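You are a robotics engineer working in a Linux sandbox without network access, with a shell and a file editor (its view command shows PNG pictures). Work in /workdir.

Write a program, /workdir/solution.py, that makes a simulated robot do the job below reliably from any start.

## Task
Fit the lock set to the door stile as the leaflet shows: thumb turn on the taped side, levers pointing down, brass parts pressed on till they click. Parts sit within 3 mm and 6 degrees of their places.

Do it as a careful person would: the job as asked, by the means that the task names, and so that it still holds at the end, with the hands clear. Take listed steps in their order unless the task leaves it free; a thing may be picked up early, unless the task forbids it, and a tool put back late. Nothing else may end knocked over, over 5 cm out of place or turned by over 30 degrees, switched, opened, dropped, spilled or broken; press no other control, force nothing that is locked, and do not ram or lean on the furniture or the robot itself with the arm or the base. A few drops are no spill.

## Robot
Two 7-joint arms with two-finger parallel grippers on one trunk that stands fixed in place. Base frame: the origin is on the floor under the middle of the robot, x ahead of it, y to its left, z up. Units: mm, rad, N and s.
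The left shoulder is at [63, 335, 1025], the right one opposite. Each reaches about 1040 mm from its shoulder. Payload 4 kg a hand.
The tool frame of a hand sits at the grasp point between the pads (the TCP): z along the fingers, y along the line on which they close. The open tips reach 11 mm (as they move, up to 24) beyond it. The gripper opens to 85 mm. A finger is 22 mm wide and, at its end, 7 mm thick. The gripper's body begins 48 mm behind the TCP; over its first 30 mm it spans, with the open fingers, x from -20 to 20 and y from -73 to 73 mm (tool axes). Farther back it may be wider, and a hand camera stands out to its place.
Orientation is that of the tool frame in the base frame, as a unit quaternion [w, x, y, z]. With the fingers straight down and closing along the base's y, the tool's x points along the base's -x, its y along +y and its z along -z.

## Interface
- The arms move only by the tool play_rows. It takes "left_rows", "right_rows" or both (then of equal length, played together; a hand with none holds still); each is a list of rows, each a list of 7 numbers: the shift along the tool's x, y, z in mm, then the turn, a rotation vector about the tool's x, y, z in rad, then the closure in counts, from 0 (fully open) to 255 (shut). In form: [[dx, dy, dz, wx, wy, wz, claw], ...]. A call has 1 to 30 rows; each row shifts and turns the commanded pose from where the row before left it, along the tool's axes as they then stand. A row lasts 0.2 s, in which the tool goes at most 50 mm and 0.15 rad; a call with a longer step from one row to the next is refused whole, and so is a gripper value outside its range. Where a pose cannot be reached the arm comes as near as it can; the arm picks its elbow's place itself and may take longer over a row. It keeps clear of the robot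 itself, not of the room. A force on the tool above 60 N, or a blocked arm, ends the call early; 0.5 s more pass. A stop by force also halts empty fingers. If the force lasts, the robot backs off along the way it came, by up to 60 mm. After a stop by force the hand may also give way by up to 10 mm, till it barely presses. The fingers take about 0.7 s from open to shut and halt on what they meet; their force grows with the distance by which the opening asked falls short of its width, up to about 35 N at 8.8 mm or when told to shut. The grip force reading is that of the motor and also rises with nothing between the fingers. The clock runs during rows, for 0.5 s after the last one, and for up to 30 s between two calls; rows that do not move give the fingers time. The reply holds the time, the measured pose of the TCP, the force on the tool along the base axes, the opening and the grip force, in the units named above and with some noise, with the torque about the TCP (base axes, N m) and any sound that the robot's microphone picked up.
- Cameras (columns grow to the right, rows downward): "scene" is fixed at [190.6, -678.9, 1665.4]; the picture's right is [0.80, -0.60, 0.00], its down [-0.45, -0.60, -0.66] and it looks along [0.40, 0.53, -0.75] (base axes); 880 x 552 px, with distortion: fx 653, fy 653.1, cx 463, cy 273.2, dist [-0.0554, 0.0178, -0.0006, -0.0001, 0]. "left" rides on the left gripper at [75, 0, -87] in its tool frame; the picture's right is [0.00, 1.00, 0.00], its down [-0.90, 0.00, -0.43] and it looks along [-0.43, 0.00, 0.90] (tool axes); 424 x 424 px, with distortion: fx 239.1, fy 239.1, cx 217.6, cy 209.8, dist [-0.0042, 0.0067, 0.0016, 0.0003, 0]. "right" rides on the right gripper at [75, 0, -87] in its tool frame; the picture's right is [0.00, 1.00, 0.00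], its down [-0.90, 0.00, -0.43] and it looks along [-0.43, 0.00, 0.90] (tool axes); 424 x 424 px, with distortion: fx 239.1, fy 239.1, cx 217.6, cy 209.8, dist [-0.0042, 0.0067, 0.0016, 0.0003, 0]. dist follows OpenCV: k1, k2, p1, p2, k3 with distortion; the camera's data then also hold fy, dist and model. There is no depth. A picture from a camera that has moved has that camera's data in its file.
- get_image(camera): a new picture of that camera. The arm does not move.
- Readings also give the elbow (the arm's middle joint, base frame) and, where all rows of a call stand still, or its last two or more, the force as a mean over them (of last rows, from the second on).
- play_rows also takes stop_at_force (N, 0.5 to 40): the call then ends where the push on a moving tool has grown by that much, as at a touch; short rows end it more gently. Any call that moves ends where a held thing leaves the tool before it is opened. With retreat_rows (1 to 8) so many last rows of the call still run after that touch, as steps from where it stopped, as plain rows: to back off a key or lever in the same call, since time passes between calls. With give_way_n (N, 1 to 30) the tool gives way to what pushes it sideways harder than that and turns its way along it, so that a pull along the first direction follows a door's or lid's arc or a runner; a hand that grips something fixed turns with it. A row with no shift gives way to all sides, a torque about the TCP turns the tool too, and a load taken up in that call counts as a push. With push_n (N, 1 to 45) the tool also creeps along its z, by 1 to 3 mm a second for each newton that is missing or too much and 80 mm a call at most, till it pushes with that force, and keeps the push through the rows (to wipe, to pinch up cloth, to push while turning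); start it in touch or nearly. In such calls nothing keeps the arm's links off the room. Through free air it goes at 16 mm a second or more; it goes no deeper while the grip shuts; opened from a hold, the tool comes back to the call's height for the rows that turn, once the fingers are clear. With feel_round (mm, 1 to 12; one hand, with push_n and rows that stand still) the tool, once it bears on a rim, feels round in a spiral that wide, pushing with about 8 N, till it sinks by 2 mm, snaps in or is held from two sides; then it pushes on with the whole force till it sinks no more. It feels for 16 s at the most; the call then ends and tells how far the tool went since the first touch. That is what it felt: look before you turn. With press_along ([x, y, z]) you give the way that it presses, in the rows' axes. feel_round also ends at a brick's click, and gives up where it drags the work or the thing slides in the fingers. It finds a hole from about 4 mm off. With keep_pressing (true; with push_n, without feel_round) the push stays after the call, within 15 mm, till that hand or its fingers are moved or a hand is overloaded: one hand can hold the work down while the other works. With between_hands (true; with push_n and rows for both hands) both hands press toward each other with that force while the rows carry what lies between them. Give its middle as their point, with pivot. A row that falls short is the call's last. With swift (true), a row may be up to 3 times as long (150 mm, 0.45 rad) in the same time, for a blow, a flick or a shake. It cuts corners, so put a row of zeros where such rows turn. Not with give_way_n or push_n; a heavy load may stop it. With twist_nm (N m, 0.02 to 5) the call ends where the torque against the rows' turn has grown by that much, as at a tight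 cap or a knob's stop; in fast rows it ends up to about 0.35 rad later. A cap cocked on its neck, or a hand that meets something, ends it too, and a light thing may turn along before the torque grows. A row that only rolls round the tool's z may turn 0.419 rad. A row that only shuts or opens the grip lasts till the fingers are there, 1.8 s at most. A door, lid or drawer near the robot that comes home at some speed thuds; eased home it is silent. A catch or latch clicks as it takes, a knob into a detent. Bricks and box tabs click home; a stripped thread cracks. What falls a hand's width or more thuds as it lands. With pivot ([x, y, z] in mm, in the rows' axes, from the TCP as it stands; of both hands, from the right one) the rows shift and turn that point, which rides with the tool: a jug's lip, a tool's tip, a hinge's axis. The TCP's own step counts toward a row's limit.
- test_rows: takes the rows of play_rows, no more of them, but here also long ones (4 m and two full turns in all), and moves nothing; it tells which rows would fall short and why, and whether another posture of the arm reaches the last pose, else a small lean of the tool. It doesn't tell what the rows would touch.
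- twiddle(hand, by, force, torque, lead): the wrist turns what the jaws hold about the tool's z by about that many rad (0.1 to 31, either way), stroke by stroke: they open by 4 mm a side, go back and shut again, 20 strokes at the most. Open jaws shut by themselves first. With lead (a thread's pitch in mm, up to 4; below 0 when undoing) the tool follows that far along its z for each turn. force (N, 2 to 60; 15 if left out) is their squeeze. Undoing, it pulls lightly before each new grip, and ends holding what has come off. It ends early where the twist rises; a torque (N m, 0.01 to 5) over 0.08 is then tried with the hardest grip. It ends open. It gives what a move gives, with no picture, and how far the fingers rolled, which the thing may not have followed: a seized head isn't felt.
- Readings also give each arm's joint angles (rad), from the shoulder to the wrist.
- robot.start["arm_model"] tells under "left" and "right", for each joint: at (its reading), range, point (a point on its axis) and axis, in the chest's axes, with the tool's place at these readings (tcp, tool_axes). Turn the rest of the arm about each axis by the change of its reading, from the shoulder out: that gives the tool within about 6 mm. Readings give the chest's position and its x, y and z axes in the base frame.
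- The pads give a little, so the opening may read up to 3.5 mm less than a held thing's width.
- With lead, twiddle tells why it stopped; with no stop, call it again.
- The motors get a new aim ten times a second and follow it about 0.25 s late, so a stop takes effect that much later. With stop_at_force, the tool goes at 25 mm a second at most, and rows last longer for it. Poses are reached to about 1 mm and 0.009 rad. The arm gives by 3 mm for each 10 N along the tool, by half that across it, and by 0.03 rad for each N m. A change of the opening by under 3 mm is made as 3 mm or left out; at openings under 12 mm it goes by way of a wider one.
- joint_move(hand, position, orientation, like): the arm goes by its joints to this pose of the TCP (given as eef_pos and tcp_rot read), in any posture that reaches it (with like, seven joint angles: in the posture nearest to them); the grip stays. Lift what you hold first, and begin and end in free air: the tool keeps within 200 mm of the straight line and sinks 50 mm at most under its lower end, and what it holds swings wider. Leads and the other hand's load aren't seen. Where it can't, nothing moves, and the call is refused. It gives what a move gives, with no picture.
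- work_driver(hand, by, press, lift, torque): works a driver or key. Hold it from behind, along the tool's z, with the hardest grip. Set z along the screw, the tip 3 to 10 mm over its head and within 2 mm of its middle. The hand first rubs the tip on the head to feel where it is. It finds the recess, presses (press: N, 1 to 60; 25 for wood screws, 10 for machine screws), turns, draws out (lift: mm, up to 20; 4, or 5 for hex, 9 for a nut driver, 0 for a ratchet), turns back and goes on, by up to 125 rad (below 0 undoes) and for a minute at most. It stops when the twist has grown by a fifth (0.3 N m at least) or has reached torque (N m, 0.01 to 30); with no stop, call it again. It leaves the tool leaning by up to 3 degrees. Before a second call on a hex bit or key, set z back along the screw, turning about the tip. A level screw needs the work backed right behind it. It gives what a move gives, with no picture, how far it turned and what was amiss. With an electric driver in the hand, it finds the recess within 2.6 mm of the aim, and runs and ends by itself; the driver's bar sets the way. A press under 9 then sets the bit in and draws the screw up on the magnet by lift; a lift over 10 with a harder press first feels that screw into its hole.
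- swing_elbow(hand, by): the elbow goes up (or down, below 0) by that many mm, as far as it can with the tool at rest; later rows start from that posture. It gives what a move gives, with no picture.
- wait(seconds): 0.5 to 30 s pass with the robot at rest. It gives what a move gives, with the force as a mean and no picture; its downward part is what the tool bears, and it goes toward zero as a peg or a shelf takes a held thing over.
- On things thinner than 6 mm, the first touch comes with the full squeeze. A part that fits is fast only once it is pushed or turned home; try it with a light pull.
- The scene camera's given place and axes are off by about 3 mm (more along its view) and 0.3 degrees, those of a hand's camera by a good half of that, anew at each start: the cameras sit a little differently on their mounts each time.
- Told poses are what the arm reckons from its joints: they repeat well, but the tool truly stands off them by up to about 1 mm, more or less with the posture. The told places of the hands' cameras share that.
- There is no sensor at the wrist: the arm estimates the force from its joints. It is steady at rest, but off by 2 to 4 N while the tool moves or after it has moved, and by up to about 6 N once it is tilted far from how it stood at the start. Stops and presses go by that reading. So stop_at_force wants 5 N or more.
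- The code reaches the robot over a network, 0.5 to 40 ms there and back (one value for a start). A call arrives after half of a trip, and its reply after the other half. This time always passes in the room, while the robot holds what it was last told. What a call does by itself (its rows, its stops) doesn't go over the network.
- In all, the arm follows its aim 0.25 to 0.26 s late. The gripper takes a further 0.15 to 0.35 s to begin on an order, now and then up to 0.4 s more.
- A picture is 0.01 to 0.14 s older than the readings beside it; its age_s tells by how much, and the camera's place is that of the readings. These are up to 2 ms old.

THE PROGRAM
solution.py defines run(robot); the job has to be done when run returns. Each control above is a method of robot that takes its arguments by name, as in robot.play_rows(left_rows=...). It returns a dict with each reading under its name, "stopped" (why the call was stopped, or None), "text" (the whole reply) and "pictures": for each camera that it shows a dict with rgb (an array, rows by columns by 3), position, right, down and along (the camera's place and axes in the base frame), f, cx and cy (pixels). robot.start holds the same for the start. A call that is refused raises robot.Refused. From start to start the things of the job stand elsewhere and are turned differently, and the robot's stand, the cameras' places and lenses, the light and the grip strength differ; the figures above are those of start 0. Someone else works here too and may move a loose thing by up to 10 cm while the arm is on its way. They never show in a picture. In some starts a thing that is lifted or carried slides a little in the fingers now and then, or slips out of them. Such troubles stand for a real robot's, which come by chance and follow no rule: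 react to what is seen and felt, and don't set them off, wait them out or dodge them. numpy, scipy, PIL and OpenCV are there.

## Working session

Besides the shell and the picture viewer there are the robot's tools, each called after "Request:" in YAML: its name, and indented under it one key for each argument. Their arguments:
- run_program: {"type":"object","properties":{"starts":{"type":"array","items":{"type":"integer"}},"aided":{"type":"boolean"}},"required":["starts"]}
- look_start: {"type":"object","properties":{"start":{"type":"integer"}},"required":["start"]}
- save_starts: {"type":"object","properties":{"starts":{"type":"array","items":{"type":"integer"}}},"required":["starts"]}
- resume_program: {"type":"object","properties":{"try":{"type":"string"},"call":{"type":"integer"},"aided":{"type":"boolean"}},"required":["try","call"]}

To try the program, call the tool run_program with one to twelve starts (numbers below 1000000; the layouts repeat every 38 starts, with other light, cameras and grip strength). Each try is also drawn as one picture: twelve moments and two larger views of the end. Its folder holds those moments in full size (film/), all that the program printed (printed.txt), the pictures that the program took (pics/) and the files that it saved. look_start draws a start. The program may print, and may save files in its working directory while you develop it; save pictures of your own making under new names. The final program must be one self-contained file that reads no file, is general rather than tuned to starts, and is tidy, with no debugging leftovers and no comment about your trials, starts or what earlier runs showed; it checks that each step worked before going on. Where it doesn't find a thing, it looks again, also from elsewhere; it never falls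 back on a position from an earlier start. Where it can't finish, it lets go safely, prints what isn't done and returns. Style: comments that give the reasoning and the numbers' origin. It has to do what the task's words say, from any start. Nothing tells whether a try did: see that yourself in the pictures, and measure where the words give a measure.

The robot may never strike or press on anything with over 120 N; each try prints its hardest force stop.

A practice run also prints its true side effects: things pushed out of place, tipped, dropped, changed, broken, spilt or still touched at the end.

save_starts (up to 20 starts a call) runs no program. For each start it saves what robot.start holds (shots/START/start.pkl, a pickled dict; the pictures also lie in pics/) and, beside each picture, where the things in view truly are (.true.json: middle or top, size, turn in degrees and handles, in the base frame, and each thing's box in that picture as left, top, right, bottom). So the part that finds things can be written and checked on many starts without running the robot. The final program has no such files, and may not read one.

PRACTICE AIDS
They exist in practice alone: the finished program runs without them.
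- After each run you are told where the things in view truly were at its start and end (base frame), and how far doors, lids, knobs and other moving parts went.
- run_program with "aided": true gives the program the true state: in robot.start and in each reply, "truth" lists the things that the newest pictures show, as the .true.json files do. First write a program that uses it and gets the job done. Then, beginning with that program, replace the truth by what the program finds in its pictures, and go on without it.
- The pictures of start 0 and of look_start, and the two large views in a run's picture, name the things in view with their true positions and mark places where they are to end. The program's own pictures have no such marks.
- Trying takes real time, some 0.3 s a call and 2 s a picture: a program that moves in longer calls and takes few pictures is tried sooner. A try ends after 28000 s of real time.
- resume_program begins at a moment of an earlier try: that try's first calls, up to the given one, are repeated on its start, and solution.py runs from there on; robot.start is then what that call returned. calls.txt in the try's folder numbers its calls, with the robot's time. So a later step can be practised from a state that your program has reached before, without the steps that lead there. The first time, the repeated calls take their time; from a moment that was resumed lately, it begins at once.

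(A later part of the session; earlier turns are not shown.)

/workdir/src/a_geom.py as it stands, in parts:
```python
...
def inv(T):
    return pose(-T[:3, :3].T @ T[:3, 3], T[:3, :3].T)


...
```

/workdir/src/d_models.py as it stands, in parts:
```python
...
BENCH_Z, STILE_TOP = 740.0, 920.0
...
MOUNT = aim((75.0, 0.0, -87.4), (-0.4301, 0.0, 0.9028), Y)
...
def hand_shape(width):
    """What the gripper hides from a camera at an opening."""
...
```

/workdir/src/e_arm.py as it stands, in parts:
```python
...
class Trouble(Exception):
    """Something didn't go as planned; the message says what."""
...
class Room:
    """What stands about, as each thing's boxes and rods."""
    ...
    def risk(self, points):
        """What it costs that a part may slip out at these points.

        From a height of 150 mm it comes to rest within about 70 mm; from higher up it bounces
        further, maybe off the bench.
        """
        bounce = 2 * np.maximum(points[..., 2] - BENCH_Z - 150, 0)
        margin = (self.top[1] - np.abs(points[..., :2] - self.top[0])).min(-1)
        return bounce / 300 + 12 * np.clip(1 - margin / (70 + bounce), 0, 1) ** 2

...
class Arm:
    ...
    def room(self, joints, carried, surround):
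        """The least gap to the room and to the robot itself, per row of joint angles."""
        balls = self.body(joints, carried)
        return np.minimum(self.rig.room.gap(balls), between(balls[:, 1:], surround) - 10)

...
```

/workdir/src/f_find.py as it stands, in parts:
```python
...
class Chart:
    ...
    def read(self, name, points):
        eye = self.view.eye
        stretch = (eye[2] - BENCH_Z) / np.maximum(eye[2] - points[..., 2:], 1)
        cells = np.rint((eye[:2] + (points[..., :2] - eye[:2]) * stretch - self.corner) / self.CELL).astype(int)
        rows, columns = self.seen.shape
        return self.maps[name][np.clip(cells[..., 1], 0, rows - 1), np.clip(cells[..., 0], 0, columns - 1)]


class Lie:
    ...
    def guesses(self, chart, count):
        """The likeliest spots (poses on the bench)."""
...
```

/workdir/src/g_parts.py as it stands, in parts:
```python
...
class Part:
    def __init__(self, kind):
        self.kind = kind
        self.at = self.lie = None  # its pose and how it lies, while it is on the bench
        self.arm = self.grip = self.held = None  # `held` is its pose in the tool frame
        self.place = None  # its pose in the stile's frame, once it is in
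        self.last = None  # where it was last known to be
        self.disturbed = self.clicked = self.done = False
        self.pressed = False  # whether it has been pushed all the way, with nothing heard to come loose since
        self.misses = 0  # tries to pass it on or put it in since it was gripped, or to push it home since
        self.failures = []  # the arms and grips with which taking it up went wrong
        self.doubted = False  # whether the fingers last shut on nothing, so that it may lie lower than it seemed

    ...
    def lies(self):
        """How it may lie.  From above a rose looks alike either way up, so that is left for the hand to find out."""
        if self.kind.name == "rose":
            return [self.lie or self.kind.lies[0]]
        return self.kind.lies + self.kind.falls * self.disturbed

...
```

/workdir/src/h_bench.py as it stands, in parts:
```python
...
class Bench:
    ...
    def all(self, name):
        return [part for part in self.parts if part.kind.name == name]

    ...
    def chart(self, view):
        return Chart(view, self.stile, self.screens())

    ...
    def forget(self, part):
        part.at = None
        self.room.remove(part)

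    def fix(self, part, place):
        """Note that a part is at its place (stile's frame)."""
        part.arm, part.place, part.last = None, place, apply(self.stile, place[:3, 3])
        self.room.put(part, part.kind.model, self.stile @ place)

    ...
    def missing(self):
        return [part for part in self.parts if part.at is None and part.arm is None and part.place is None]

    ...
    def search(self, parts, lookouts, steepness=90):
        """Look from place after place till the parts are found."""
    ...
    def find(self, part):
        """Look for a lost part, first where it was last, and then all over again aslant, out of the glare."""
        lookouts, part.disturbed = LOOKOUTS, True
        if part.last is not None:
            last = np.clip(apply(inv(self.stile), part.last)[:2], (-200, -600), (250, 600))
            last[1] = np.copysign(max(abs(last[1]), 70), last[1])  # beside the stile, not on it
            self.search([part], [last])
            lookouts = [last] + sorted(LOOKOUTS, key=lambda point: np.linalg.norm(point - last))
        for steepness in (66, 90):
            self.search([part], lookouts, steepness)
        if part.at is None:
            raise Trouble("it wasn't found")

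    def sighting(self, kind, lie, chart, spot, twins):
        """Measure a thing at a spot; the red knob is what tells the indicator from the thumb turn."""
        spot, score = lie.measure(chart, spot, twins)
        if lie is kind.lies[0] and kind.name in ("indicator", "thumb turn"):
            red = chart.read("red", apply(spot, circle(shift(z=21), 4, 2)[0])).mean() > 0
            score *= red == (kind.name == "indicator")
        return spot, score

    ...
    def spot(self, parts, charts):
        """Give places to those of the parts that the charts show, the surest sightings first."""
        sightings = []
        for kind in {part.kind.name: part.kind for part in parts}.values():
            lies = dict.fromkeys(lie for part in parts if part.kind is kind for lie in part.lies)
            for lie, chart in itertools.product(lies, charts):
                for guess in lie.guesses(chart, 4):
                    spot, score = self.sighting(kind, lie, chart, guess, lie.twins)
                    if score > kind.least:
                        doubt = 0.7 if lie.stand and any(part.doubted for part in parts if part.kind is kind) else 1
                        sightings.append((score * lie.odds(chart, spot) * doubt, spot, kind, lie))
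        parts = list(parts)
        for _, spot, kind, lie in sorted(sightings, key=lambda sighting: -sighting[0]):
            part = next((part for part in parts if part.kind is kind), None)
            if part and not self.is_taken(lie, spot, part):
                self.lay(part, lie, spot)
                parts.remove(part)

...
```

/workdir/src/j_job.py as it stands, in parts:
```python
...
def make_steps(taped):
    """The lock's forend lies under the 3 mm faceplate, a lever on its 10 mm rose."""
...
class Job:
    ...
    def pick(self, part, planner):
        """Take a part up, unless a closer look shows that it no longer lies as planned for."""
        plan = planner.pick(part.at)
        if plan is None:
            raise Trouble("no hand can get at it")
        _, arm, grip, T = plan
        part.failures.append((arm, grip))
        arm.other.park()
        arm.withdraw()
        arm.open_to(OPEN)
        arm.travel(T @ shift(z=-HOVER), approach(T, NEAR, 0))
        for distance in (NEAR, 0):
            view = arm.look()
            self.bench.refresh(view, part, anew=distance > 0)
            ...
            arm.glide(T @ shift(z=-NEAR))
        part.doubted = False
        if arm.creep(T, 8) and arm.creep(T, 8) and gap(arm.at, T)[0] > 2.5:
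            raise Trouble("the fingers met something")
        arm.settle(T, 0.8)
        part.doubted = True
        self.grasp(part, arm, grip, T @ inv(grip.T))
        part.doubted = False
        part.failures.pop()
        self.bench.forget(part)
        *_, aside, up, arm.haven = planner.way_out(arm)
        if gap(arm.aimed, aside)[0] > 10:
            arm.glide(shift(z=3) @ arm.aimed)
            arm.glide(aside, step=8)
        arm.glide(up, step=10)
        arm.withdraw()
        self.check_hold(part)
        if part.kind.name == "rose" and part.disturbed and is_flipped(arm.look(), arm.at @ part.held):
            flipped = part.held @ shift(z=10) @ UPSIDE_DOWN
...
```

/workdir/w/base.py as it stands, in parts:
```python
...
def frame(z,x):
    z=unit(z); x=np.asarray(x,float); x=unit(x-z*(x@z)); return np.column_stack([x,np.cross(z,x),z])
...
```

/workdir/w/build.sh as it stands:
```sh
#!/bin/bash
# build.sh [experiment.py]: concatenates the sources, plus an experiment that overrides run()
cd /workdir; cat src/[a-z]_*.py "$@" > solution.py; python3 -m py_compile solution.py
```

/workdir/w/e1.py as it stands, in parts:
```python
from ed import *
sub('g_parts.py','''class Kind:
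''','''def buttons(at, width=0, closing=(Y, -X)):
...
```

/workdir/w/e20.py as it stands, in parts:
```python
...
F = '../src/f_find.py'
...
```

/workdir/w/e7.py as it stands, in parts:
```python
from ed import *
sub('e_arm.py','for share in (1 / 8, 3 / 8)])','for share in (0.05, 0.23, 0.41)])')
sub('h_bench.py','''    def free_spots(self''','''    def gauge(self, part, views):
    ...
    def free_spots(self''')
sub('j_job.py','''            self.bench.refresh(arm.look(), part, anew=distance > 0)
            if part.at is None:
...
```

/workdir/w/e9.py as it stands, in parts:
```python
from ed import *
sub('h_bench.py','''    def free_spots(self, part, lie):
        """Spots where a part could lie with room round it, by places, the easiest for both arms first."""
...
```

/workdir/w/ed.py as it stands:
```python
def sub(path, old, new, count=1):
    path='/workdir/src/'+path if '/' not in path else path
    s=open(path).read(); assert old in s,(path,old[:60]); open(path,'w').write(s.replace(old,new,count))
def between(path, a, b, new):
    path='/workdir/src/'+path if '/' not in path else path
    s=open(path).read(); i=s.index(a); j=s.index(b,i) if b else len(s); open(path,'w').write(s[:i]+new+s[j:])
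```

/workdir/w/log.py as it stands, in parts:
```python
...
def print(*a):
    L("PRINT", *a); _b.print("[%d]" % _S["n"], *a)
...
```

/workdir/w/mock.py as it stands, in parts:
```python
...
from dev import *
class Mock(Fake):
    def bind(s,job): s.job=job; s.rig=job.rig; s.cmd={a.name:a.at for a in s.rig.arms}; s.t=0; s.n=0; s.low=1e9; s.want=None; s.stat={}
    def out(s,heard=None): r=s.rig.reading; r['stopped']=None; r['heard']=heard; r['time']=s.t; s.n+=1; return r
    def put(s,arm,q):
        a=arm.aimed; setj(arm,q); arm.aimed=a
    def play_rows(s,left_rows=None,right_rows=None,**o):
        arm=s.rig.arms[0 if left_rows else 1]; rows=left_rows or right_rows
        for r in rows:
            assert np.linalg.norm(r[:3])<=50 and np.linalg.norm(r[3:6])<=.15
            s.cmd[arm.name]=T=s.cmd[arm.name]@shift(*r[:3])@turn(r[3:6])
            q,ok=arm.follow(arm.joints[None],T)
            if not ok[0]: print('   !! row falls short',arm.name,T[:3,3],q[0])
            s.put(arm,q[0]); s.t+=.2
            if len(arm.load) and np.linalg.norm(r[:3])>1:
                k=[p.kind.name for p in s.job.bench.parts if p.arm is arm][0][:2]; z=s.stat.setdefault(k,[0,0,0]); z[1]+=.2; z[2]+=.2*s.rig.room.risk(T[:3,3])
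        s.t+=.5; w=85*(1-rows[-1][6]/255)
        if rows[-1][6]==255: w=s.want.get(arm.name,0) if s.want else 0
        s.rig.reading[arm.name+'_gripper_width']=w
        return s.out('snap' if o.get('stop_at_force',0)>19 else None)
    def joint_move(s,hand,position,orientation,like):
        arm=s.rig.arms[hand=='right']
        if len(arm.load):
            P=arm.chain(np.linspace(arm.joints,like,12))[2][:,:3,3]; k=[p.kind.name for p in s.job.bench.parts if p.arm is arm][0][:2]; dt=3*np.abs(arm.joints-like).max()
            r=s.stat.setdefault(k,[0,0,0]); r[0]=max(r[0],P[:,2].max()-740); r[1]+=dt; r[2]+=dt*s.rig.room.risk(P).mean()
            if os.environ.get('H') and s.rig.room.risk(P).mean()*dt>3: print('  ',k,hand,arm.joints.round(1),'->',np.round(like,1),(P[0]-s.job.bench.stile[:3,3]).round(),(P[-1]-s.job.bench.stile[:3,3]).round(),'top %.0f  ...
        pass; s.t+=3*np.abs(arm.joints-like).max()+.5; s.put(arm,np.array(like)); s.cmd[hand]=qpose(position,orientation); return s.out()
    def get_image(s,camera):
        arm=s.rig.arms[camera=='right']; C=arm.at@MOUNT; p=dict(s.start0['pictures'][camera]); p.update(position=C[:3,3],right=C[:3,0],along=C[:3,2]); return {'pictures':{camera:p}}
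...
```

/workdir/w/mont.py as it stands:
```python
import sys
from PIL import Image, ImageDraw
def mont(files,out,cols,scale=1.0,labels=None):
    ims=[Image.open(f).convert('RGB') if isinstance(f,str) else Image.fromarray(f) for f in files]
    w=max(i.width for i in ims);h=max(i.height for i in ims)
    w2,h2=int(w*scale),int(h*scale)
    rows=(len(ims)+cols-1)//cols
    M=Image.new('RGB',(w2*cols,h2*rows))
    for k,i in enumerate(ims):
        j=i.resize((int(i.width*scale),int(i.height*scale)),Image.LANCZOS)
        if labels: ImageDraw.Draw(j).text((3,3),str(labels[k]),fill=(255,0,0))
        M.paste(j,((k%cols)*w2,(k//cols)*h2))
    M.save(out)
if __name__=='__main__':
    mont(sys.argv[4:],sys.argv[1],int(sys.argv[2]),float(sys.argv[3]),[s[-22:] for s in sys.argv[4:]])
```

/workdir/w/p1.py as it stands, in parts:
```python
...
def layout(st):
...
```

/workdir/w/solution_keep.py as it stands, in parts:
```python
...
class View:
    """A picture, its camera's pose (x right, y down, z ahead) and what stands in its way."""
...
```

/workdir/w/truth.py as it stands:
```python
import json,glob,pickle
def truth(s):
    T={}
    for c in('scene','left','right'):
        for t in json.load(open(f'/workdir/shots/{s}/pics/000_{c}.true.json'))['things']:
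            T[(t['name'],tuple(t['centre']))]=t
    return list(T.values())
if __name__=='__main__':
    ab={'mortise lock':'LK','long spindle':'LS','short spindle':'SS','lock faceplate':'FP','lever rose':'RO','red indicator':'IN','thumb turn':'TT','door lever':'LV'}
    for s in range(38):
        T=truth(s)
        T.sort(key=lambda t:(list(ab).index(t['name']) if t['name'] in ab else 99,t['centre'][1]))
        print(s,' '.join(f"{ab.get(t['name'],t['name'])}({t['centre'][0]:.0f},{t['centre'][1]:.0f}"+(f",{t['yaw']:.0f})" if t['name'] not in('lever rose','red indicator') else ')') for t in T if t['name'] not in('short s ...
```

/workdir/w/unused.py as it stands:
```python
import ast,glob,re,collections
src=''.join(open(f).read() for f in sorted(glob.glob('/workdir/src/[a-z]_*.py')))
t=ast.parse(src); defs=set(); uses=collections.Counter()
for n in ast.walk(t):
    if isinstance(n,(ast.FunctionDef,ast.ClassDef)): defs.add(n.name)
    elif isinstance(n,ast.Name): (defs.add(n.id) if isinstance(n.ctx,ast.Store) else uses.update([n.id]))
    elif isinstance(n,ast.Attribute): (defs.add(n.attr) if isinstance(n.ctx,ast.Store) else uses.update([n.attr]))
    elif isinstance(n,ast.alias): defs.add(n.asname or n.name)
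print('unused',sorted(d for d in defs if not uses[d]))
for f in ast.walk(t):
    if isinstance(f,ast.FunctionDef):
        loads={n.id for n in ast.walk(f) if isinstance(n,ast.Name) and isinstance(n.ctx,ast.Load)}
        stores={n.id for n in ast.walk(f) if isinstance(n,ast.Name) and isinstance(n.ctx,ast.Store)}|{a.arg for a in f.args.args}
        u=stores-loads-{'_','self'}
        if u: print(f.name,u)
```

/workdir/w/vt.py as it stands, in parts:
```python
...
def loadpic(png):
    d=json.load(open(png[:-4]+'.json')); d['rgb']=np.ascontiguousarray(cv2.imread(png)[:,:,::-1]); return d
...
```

```bash
cd /workdir/w && python slips.py lever rose | tail -50; cat > fs579.py <<'E'
from dev import *
import p1
job=p1.layout(579%38); b=job.bench
print('stile',b.stile[:3,3], [(p.kind.name, None if p.at is None else p.spot[:2,3]) for p in b.parts])
steps=make_steps(-1)
for p in b.parts:
    if p.kind.grips: b.forget(p)
used=[]
for s in steps[:-1]:
    p=[q for q in b.all(s.kind) if q not in used][0]; used.append(p); b.fix(p,s.place)
lev=b.missing()[0]; lev.disturbed=True
for n in ['823','826','829','832']:
    pic=loadpic(f'/workdir/runs/059_start579/pics/{n}_left.png')
    v=View(pic); v=View(pic,v.frame,[(hand_shape(85),v.frame@inv(MOUNT))])
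    ch=b.chart(v)
    for lie in lev.lies:
        for g in lie.guesses(ch,4):
            spot,score=b.sighting(lev.kind,lie,ch,g,lie.twins)
            print(n,lev.lies.index(lie),spot[:2,3],round(score,2))
E
python fs579.py
```

```text
lever 050:543 pick play_ [ 30 199  62] ([21, 8], 22)
lever 032:529 pick play_ [ -59 -220   66] ([10, 21], 23)
lever 054:547 pick play_ [ -79 -185   69] ([16, 14], 21)
lever 032:534 pick play_ [ -96 -162   70] ([-7, 25], 25)
lever 050:542 pick play_ [-133 -151   71] ([-18, 68], 70)
lever 060:579 pick play_ [-153  228   71] ([13, -34], 36)
lever 032:534 pick play_ [-10 119  72] ([17, 3], 17)
lever 054:545 pick play_ [  26 -202   72] ([20, -52], 55)
lever 050:540 hand_over joint [ -74 -131  108] ([46, -24], 51)
lever 050:537 pick play_ [ 20 222 113] ([14, -54], 55)
lever 056:559 insert joint [ -63 -185  117] ([4, 20], 20)
lever 056:561 hand_over joint [-38 216 122] ([-27, 112], 115)
lever 028:514 insert play_ [-39 -32 123] ([5, -70], 70)
lever 050:540 insert joint [ -39 -162  123] ([-1, 65], 65)
lever 054:550 insert joint [-40 163 123] ([-3, -69], 69)
lever 032:529 pick play_ [-35 265 124] ([24, 57], 61)
lever 056:566 hand_over joint [-129  221  138] ([78, 83], 113)
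lever 056:566 hand_over joint [-82 242 142] ([-125, 48], 133)
lever 019:3 insert joint [-78 146 146] ([18, -62], 64)
lever 050:543 hand_over joint [ 45 252 150] ([7, -42], 42)
lever 050:544 hand_over joint [ -89 -202  153] ([65, -1], 65)
lever 019:3 hand_over joint [-36 213 175] ([-94, 119], 151)
lever 056:573 hand_over joint [-151 -208  180] ([26, 52], 58)
lever 028:514 insert joint [ -20 -180  188] ([21, 62], 65)
lever 054:547 hand_over joint [-57 291 190] ([2, 23], 23)
lever 054:548 hand_over joint [-132 -159  210] ([205, 466], 509)
lever 028:514 hand_over joint [-112  -85  227] ([21, -136], 137)
lever 054:550 hand_over joint [-141  158  244] ([-23, -41], 47)
lever 050:542 insert joint [ -56 -113  251] ([62, 6], 62)
lever 050:542 hand_over joint [-72 -73 265] ([26, -8], 27)
lever 050:543 hand_over joint [-116 -116  279] ([150, 52], 158)
lever 054:551 hand_over joint [-100 -112  298] ([49, -238], 242)
lever 050:543 hand_over joint [-127 -110  301] ([-47, 38], 60)
lever 050:540 hand_over joint [-126 -122  303] ([102, -350], 364)
rose 054:553 pick play_ [-185   -4   69] ([1, -4], 4)
rose 032:529 pick play_ [197  95  71] ([6, -2], 6)
rose 054:552 pick play_ [37 85 72] ([-4, -3], 5)
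rose 056:563 pick play_ [  13 -138  118] ([2, 32], 32)
rose 054:554 pick play_ [ 124 -131  120] ([10, 2], 10)
rose 032:531 insert joint [-40 138 126] None
rose 050:541 insert joint [-33 142 135] ([-35, -90], 96)
rose 054:550 insert joint [ 51 110 234] ([126, -2], 126)
79
stile [ 520. -100.  920.] [('lock', array([600., 284.])), ('long spindle', array([ 472., -418.])), ('short spindle', array([ 412., -418.])), ('faceplate', array([ 532., -419.])), ('indicator', array([548., 122.])), ('thumb turn', array([ 559., -186.])), ('rose', array([655.,  16.])), ('lever', array([389., 120.])), ('rest', array([ 472., -418.])), ('rose', array([ 330., -435.])), ('lever', array([ 385., -185.]))]
823 0 [644.4  276.85] 0.12
823 0 [670.68 302.35] 0.2
823 0 [640.68 258.74] 0.1
823 0 [620.97 250.1 ] 0.09
823 1 [644.1  277.83] 0.25
823 1 [643.54 276.29] 0.26
823 1 [636.11 239.58] 0.11
823 1 [669.19 259.69] 0.07
823 2 [617.08 249.59] 0.17
823 2 [603.96 245.44] 0.09
823 2 [638.92 -78.22] 0.19
823 2 [650.77 283.48] 0.2
826 0 [557.07 291.39] 0.25
826 0 [576.97 277.6 ] 0.21
826 0 [680.3  305.43] 0.12
826 0 [572.01 240.77] 0.13
826 1 [556.93 302.92] 0.2
826 1 [569.13 278.29] 0.18
826 1 [548.83 344.83] 0.11
826 1 [674.2  288.44] 0.11
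826 2 [537.08 300.85] 0.14
826 2 [583.47 241.41] 0.17
826 2 [561.93 243.4 ] 0.11
826 2 [530.31 298.77] 0.11
829 0 [ 416.63 -400.95] 0.15
829 0 [509.78 298.27] 0.06
829 0 [ 651.74 -569.06] 0.14
829 0 [ 441.38 -446.43] 0.16
829 1 [ 650.72 -567.  ] 0.19
829 1 [ 658.12 -575.07] 0.19
829 1 [ 441.84 -363.93] 0.13
829 1 [ 509.53 -331.69] 0.08
829 2 [ 651.04 -533.88] 0.16
829 2 [ 391.54 -394.18] 0.19
829 2 [ 646.12 -525.79] 0.1
829 2 [517.16 230.56] 0.09
832 0 [581.91 281.4 ] 0.22
832 0 [624.55 300.46] 0.09
832 0 [634.98 280.39] 0.18
832 0 [556.25 260.84] 0.1
832 1 [635.78 278.32] 0.18
832 1 [582.09 282.25] 0.19
832 1 [647.73 295.34] 0.04
832 1 [609.26 323.5 ] 0.16
832 2 [649.34 -97.87] 0.21
832 2 [639.32 262.18] 0.3
832 2 [578.87 303.08] 0.29
832 2 [605.16 262.67] 0.21
```

```bash
cd /workdir; cat src/i_watch.py
```

```text
# ---------------------------------------------------------------------------
# Watching the work.  A hand's camera lies in the very plane in which a part slides
# between the pads, so held and fitted parts are measured by the other hand's camera.
# ---------------------------------------------------------------------------

# Slides between the pads that are looked for (tool axes): up to 8 mm and 16 degrees.
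SLIDES = spread(8, 0, 8, 1.0, [turn(Y, a * DEG) for a in range(-16, 17)])
STILE_MARKS = spaced(edge_points(STILE_WOOD[1:3]), 30)
DISCS = ("rose", "indicator", "thumb turn")


def hand_screen(arm, tool=None):
    return hand_shape(arm.width) + HAND_BODY, arm.at if tool is None else tool


def stile_in(bench, views, screens=()):
    """The stile as an arm sees it from where it is: that cancels the arm's own error of about 1 mm."""
    return fit(STILE, bench.stile, views, (2, 2, 2, 0.1, 0.1, 0.5), reach=5, screens=bench.fitted() + list(screens))[0]


def watch(bench, arm, part, at, merit, tools):
    """Aim an arm's camera at a part that is `at` a pose by the stile.

    `merit` rates a line of sight from 0 to 1; the other hand is at the first of `tools` and will
    go on to the others.
    """
    points = apply(at, part.kind.balls[:, :3])
    middle, hand = points.mean(0), hand_screen(arm.other, tools[0])
    nearest = 200 + np.ptp(points, axis=0).max() / 2
    eyes = [eye for more in (0, 90) for _, eye in eyes_round(middle, nearest + more, range(15, 91, 15))]
    shown = np.array([1 - np.any([hidden(*screen, eye, points, grow=1) for screen in bench.screens(part) + [hand]], 0).mean()
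                      for eye in eyes])
    # What counts, by weight: the line of sight, how much shows of the part and of the stile, nearness, a short way.
    marks = apply(bench.stile, STILE_MARKS)
    costs = [4 * (1 - merit(unit(eye - middle))) + 3 * (1 - share) + 2 * hidden(*hand, eye, marks).mean()
             + (np.linalg.norm(eye - middle) - nearest) / 120 + np.linalg.norm(eye - (arm.at @ arm.mount)[:3, 3]) / 1000
             for eye, share in zip(eyes, shown / max(shown.max(), 0.01))]
    arm.face(middle, zip(costs, eyes), np.vstack([placed(T, arm.other.carried()) for T in tools]))


def settled(model, T, view, near, far, slack, screens):
    """Fit a model among the changes `near` its pose T, unless one of the `far` ones fits clearly better."""
    close, away = (fit(model, scan(model, T, [view], changes, screens), [view], slack, 3.0, screens) for changes in (near, far))
    return away if away[1] > close[1] + 0.06 else close


def held_pose(part, view, tool, slack, screens):
    """Where a view across the pads shows a held part, the hand being at `tool`."""
    pads = shift(z=tip_reach(part.grip.width) - 8)
    model, screens = posed(part.kind.model, inv(pads) @ part.held), [hand_screen(part.arm, tool), *screens]
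    T, _ = settled(model, tool @ pads, view, spread(2, min(slack[1], 2), 2, 0.5), SLIDES, slack, screens)
    return T @ inv(pads) @ part.held


def is_flipped(view, at):
    """Whether a rose `at` a pose is the other way round: its hole is in the 2 mm face, which a slanting view shows."""
    rim = fit(ROSE[:1], at, [view], (2, 1, 2, 1, 3, 1), reach=6)[0]
    face, back = (fit([Ring((0, 0, z), Z, 6.3)], rim, [view], (0.7, 0.7, 0.7, 0.1, 0.1, 0.1), reach=3)[1] for z in (9, 1))
    return back > face


def is_brass(view, at):
    """Whether a disc `at` a pose would be where brass shows (yellowness 0.4 or more), and not the like boss (0)."""
    probes = apply(at, circle(shift(z=5), 16, 4)[0])
    return np.percentile(tints(view.colours(view.project(probes[None])))[..., 1], 75) > 0.2


def stands_out(bench, part):
    """How far out of its place a fitted part stands, seen from the side; raises Lost if it isn't there.

    Steel may be as bright as the bench behind it, so it is looked for from up to three sides.
    """
    axis, tried = (bench.stile @ part.place)[:3, 2], []
    # Only a spindle can go in too far.
    heights = np.arange(-8, part.kind.short + 8, 0.5) if "spindle" in part.kind.name else np.arange(0, part.kind.entry, 0.5)
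    for _ in range(3):
        arm = min(bench.rig.arms, key=lambda arm: abs(arm.at[:3, 2] @ axis))
        watch(bench, arm, part, bench.stile @ part.place,
              lambda way: (1 - (way @ axis) ** 2) * all(way @ before < 0.85 for before in tried), [arm.other.at])
        view, hand = arm.look(), hand_screen(arm.other)
        stile = stile_in(bench, [view], [hand])
        # The margin round what hides would swallow the edges of the faceplate, which lies flush.
        sunk = shift(z=-1.5 if part.kind.name == "faceplate" else 0)
        screens = [hand] + [(model, sunk @ T) for model, T in [(STILE, stile), *bench.fitted(but=part)]]
        place = stile @ part.place
        far = [shift(z=z) for z in heights if part.kind.name not in DISCS or is_brass(view, place @ shift(z=z))]
        if far:
            near = [change for change in far if abs(change[2, 3]) < 2] or far
            T, share = settled(part.kind.model, place, view, near, far, (0.7, 0.7, 1.5, 0.5, 0.5, 1), screens)
            if share > 0.25:  # of its outline on edges; grain and the things behind give about 0.1
                return (inv(place) @ T)[2, 3]
        tried.append(unit(view.eye - place[:3, 3]))
    raise Lost()
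```

```bash
cd /workdir/w && cat > sc.py <<'E'
import glob,re,sys
import numpy as np
def vec(s): return np.array([float(x) for x in re.findall(r'-?\d+\.?\d*(?:e-?\d+)?',s)])
from collections import defaultdict
T=defaultdict(list); F=defaultdict(list)
for f in sorted(glob.glob('/workdir/runs/0[45][0-9]_start*/log.txt')+glob.glob('/workdir/runs/06*_start*/log.txt')):
    L=open(f).read().split('\n'); buf=None
    for l in L:
        if re.search(r' find (\[|None)',l): buf=[]
        m=re.search(r'sight (.*?) (\d) (\[.*\]) (-?\d\.\d+)',l)
        if m and buf is not None: buf.append((m.group(1),vec(m.group(3)),float(m.group(4))))
        if ' find -> ' in l and buf is not None:
            tr=[vec(x)[:2] for x in re.findall(r'\(\[([^\]]*)\],',l.split('[(',1)[1].join(['(','']))] if '[(' in l else []
            if tr and buf:
                k=buf[0][0]
                good=[s for _,p,s in buf if min(np.linalg.norm(p-t) for t in tr)<(55 if k=='lever' else 15)]
                bad=[s for _,p,s in buf if min(np.linalg.norm(p-t) for t in tr)>=(55 if k=='lever' else 15)]
                T[k].append(max(good,default=0)); F[k].append(max(bad,default=0))
            buf=None
for k in T: print(k,'\n true',np.sort(T[k]),'\n false',np.sort(F[k]))
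E
python sc.py
```

```text
indicator 
 true [0.46 0.56 0.66 0.72 0.73 0.75] 
 false [0.   0.   0.26 0.28 0.33 0.37]
short spindle 
 true [0.87 0.89 0.91 0.93] 
 false [0.   0.43 0.55 0.68]
lever 
 true [0.   0.   0.   0.35 0.39 0.45 0.46 0.47 0.49 0.5  0.52 0.54 0.58 0.58
 0.63 0.65 0.65 0.66 0.66 0.68 0.69 0.69 0.69 0.69 0.7  0.73 0.74 0.75
 0.75] 
 false [0.   0.   0.   0.   0.   0.2  0.21 0.23 0.23 0.23 0.23 0.23 0.25 0.25
 0.25 0.26 0.27 0.27 0.27 0.28 0.28 0.3  0.3  0.31 0.33 0.34 0.4  0.46
 0.54]
thumb turn 
 true [0.33 0.37 0.37 0.42 0.46 0.46 0.48 0.49 0.49 0.63 0.66 0.74 0.77] 
 false [0.25 0.26 0.28 0.28 0.29 0.3  0.36 0.36 0.37 0.39 0.39 0.43 0.57]
rose 
 true [0.59 0.66 0.67 0.69 0.7  0.71 0.86 0.88 0.92 0.92] 
 false [0.   0.   0.   0.   0.2  0.21 0.21 0.22 0.37 0.39]
lock 
 true [0.75 0.82 0.84] 
 false [0.44 0.46 0.47]
long spindle 
 true [0.79 0.81] 
 false [0.4  0.48]
faceplate 
 true [0.84] 
 false [0.39]
```

```bash
cd /workdir/w && cp -r ../src ../src_bak13 && sed -e 's/s\.rig\.room\.risk(/EV(s.rig.room,/g' mock.py > mock2.py && python - <<'E'
s=open('mock2.py').read()
s=s.replace("class Mock(Fake):","""def EV(room,points):
    bounce = 2 * np.maximum(points[..., 2] - BENCH_Z - 150, 0)
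    margin = (room.top[1] - np.abs(points[..., :2] - room.top[0])).min(-1)
    return 50*np.clip(1 - margin / (170 + bounce), 0, 1) ** 2
SC=float(os.environ.get('SC',70))
def _risk(self,points):
    bounce = 2 * np.maximum(points[..., 2] - BENCH_Z - 150, 0)
    margin = (self.top[1] - np.abs(points[..., :2] - self.top[0])).min(-1)
    return bounce / 300 + 12 * np.clip(1 - margin / (SC + bounce), 0, 1) ** 2
Room.risk=_risk
class Mock(Fake):""")
open('mock2.py','w').write(s)
E
export OMP_NUM_THREADS=1 OPENBLAS_NUM_THREADS=1
(SC=70 timeout 560 python mock2.py 9 0 3 6 12 15 18 21 24 27 > ma.txt 2>&1 &) ; SC=160 timeout 560 python mock2.py 9 0 3 6 12 15 18 21 24 27 > mb.txt 2>&1; sleep 5; cat ma.txt; echo; cat mb.txt
```

```text
9 sim 964 cpu 32 lo:349/31/36 sh:146/18/8 fa:300/15/11 in:157/10/0 th:150/18/0 ro:165/29/98 le:200/38/135
0 sim 975 cpu 33 lo:350/30/56 sh:146/17/0 fa:280/9/6 in:136/17/0 th:179/16/80 ro:341/41/66 le:151/40/77
3 sim 1016 cpu 52 lo:350/31/48 sh:146/15/0 fa:278/11/7 in:147/16/0 th:147/15/49 ro:341/44/363 le:153/53/206
6 sim 935 cpu 32 lo:350/30/45 sh:146/16/34 fa:280/10/7 in:154/19/186 th:158/15/16 ro:285/31/17 le:168/41/47
12 sim 938 cpu 31 lo:350/33/35 sh:146/18/3 fa:280/10/6 in:136/16/0 th:196/10/56 ro:166/27/121 le:187/43/70
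15 sim 975 cpu 32 lo:349/25/54 sh:164/17/1 fa:280/11/6 in:169/9/0 th:147/19/0 ro:308/35/52 le:176/60/207
18 sim 948 cpu 34 lo:350/35/36 sh:146/8/2 fa:278/16/3 in:136/11/0 th:165/18/0 ro:333/30/72 le:222/42/38
21 sim 917 cpu 29 lo:350/32/41 sh:146/8/2 fa:278/8/5 in:147/18/0 th:148/15/72 ro:146/24/103 le:209/43/135
24 sim 956 cpu 31 lo:350/32/35 sh:146/16/0 fa:280/10/3 in:136/17/0 th:185/9/20 ro:162/37/0 le:159/47/150
27 sim 953 cpu 29 lo:350/30/37 sh:176/16/0 fa:278/15/13 in:136/15/44 th:150/14/5 ro:202/22/193 le:229/43/66

9 sim 970 cpu 32 lo:349/31/36 sh:146/18/8 fa:278/15/5 in:157/10/0 th:150/18/0 ro:182/29/53 le:262/40/96
0 sim 975 cpu 34 lo:350/30/56 sh:146/17/0 fa:280/9/6 in:136/17/0 th:194/19/38 ro:285/40/18 le:210/42/18
3 sim 1010 cpu 52 lo:350/31/48 sh:146/15/0 fa:278/13/2 in:147/16/0 th:147/15/34 ro:341/44/361 le:182/53/120
6 sim 906 cpu 32 lo:350/28/37 sh:171/14/17 fa:280/11/3 in:177/18/114 th:194/14/7 ro:285/34/9 le:173/41/45
12 sim 942 cpu 31 lo:350/33/35 sh:146/18/3 fa:280/9/5 in:136/16/0 th:196/10/56 ro:202/28/110 le:251/46/16
15 sim 956 cpu 32 lo:349/24/45 sh:153/17/0 fa:280/11/2 in:169/9/0 th:147/19/0 ro:308/35/52 le:182/51/21
18 sim 948 cpu 33 lo:350/35/36 sh:143/7/0 fa:278/16/3 in:136/11/0 th:165/18/0 ro:333/30/68 le:263/47/6
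21 sim 921 cpu 29 lo:350/32/41 sh:145/7/0 fa:278/8/5 in:147/18/0 th:241/15/46 ro:146/24/85 le:203/40/49
24 sim 958 cpu 31 lo:350/32/35 sh:146/16/0 fa:280/10/3 in:136/17/0 th:156/9/19 ro:162/37/0 le:180/49/41
27 sim 972 cpu 30 lo:350/30/37 sh:176/16/0 fa:278/15/13 in:154/15/34 th:147/15/0 ro:216/27/150 le:222/42/12
```

```bash
cd /workdir/w && python - <<'E'
from ed import *
sub('e_arm.py','''        From a height of 150 mm it comes to rest within about 70 mm; from higher up it bounces
        further, maybe off the bench.''','''        From a height of 150 mm a lever or a disc rolls up to about 160 mm; from higher up it
        bounces further, maybe off the bench.''')
sub('e_arm.py','margin / (70 + bounce)','margin / (160 + bounce)')
sub('g_parts.py','''        self.doubted = False  # whether''','''        self.refuted = []  # places where it seemed to lie, but wasn't seen from near or couldn't be got at
        self.doubted = False  # whether''')
sub('h_bench.py','''    def fix(self, part, place):''','''    def refute(self, part):
        """Note that a sighting came to nothing: from afar, a wooden stand may pass for a part."""
        part.refuted.append(part.last)
        self.forget(part)

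    def fix(self, part, place):''')
sub('h_bench.py','''        """Give places to those of the parts that the charts show, the surest sightings first."""
        sightings = []
        for kind in {part.kind.name: part.kind for part in parts}.values():
            lies = dict.fromkeys(lie for part in parts if part.kind is kind for lie in part.lies)
            for lie, chart in itertools.product(lies, charts):
                for guess in lie.guesses(chart, 4):
                    spot, score = self.sighting(kind, lie, chart, guess, lie.twins)
                    if score > kind.least:
                        doubt = 0.7 if lie.stand and any(part.doubted for part in parts if part.kind is kind) else 1
''','''        """Give places to those of the parts that the charts show, the surest sightings first.

        False sightings score about a quarter less than true ones; that much is taken off for each
        one refuted nearby.
        """
        sightings = []
        for kind in {part.kind.name: part.kind for part in parts}.values():
            alike = [part for part in parts if part.kind is kind]
            for lie, chart in itertools.product(dict.fromkeys(lie for part in alike for lie in part.lies), charts):
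                for guess in lie.guesses(chart, 4):
                    spot, score = self.sighting(kind, lie, chart, guess, lie.twins)
                    score *= 0.75 ** sum(np.linalg.norm(spot[:3, 3] - place) < 60 for part in alike for place in part.refuted)
                    if score > kind.least:
                        doubt = 0.7 if lie.stand and any(part.doubted for part in alike) else 1
''')
sub('j_job.py','''        if plan is None:
            raise Trouble("no hand can get at it")''','''        if plan is None:
            self.bench.refute(part)
            raise Trouble("no hand can get at it")''')
sub('j_job.py','''            if part.at is None:
                return
            if distance and''','''            if part.at is None:
                self.bench.refute(part)
                return
            if distance and''')
sub('j_job.py','''        part.failures.pop()
''','''        part.failures.pop()
        part.refuted.clear()
''')
E
cd /workdir && w/build.sh && diff solution.py w/solution_059.py | head -80; python w/unused.py
```

```text
577,578c577,578
<         From a height of 150 mm a lever or a disc rolls up to about 160 mm; from higher up it
<         bounces further, maybe off the bench.
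---
>         From a height of 150 mm it comes to rest within about 70 mm; from higher up it bounces
>         further, maybe off the bench.
582c582
<         return bounce / 300 + 12 * np.clip(1 - margin / (160 + bounce), 0, 1) ** 2
---
>         return bounce / 300 + 12 * np.clip(1 - margin / (70 + bounce), 0, 1) ** 2
1365d1364
<         self.refuted = []  # places where it seemed to lie, but wasn't seen from near or couldn't be got at
1529,1533d1527
<     def refute(self, part):
<         """Note that a sighting came to nothing: from afar, a wooden stand may pass for a part."""
<         part.refuted.append(part.last)
<         self.forget(part)
< 
1630,1634c1624
<         """Give places to those of the parts that the charts show, the surest sightings first.
< 
<         False sightings score about a quarter less than true ones; that much is taken off for each
<         one refuted nearby.
<         """
---
>         """Give places to those of the parts that the charts show, the surest sightings first."""
1637,1638c1627,1628
<             alike = [part for part in parts if part.kind is kind]
<             for lie, chart in itertools.product(dict.fromkeys(lie for part in alike for lie in part.lies), charts):
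---
>             lies = dict.fromkeys(lie for part in parts if part.kind is kind for lie in part.lies)
>             for lie, chart in itertools.product(lies, charts):
1641d1630
<                     score *= 0.75 ** sum(np.linalg.norm(spot[:3, 3] - place) < 60 for part in alike for place in part.refuted)
1643c1632
<                         doubt = 0.7 if lie.stand and any(part.doubted for part in alike) else 1
---
>                         doubt = 0.7 if lie.stand and any(part.doubted for part in parts if part.kind is kind) else 1
2032d2020
<             self.bench.refute(part)
2044d2031
<                 self.bench.refute(part)
2064d2050
<         part.refuted.clear()
unused ['_', '__init__', 'run']
edges {'eye', 'i'}
hides {'eye', 'grow'}
edges {'eye'}
edges {'eye'}
```

```bash
cd /workdir && grep -c "refute" src/*.py && grep -n "160 + bounce" src/e_arm.py
w/build.sh w/log.py && echo built
```

```text
src/a_geom.py:0
src/c_vision.py:0
src/d_models.py:0
src/e_arm.py:0
src/f_find.py:0
src/g_parts.py:1
src/h_bench.py:4
src/i_plan.py:0
src/i_watch.py:0
src/j_job.py:3
77:        return bounce / 300 + 12 * np.clip(1 - margin / (160 + bounce), 0, 1) ** 2
built
```

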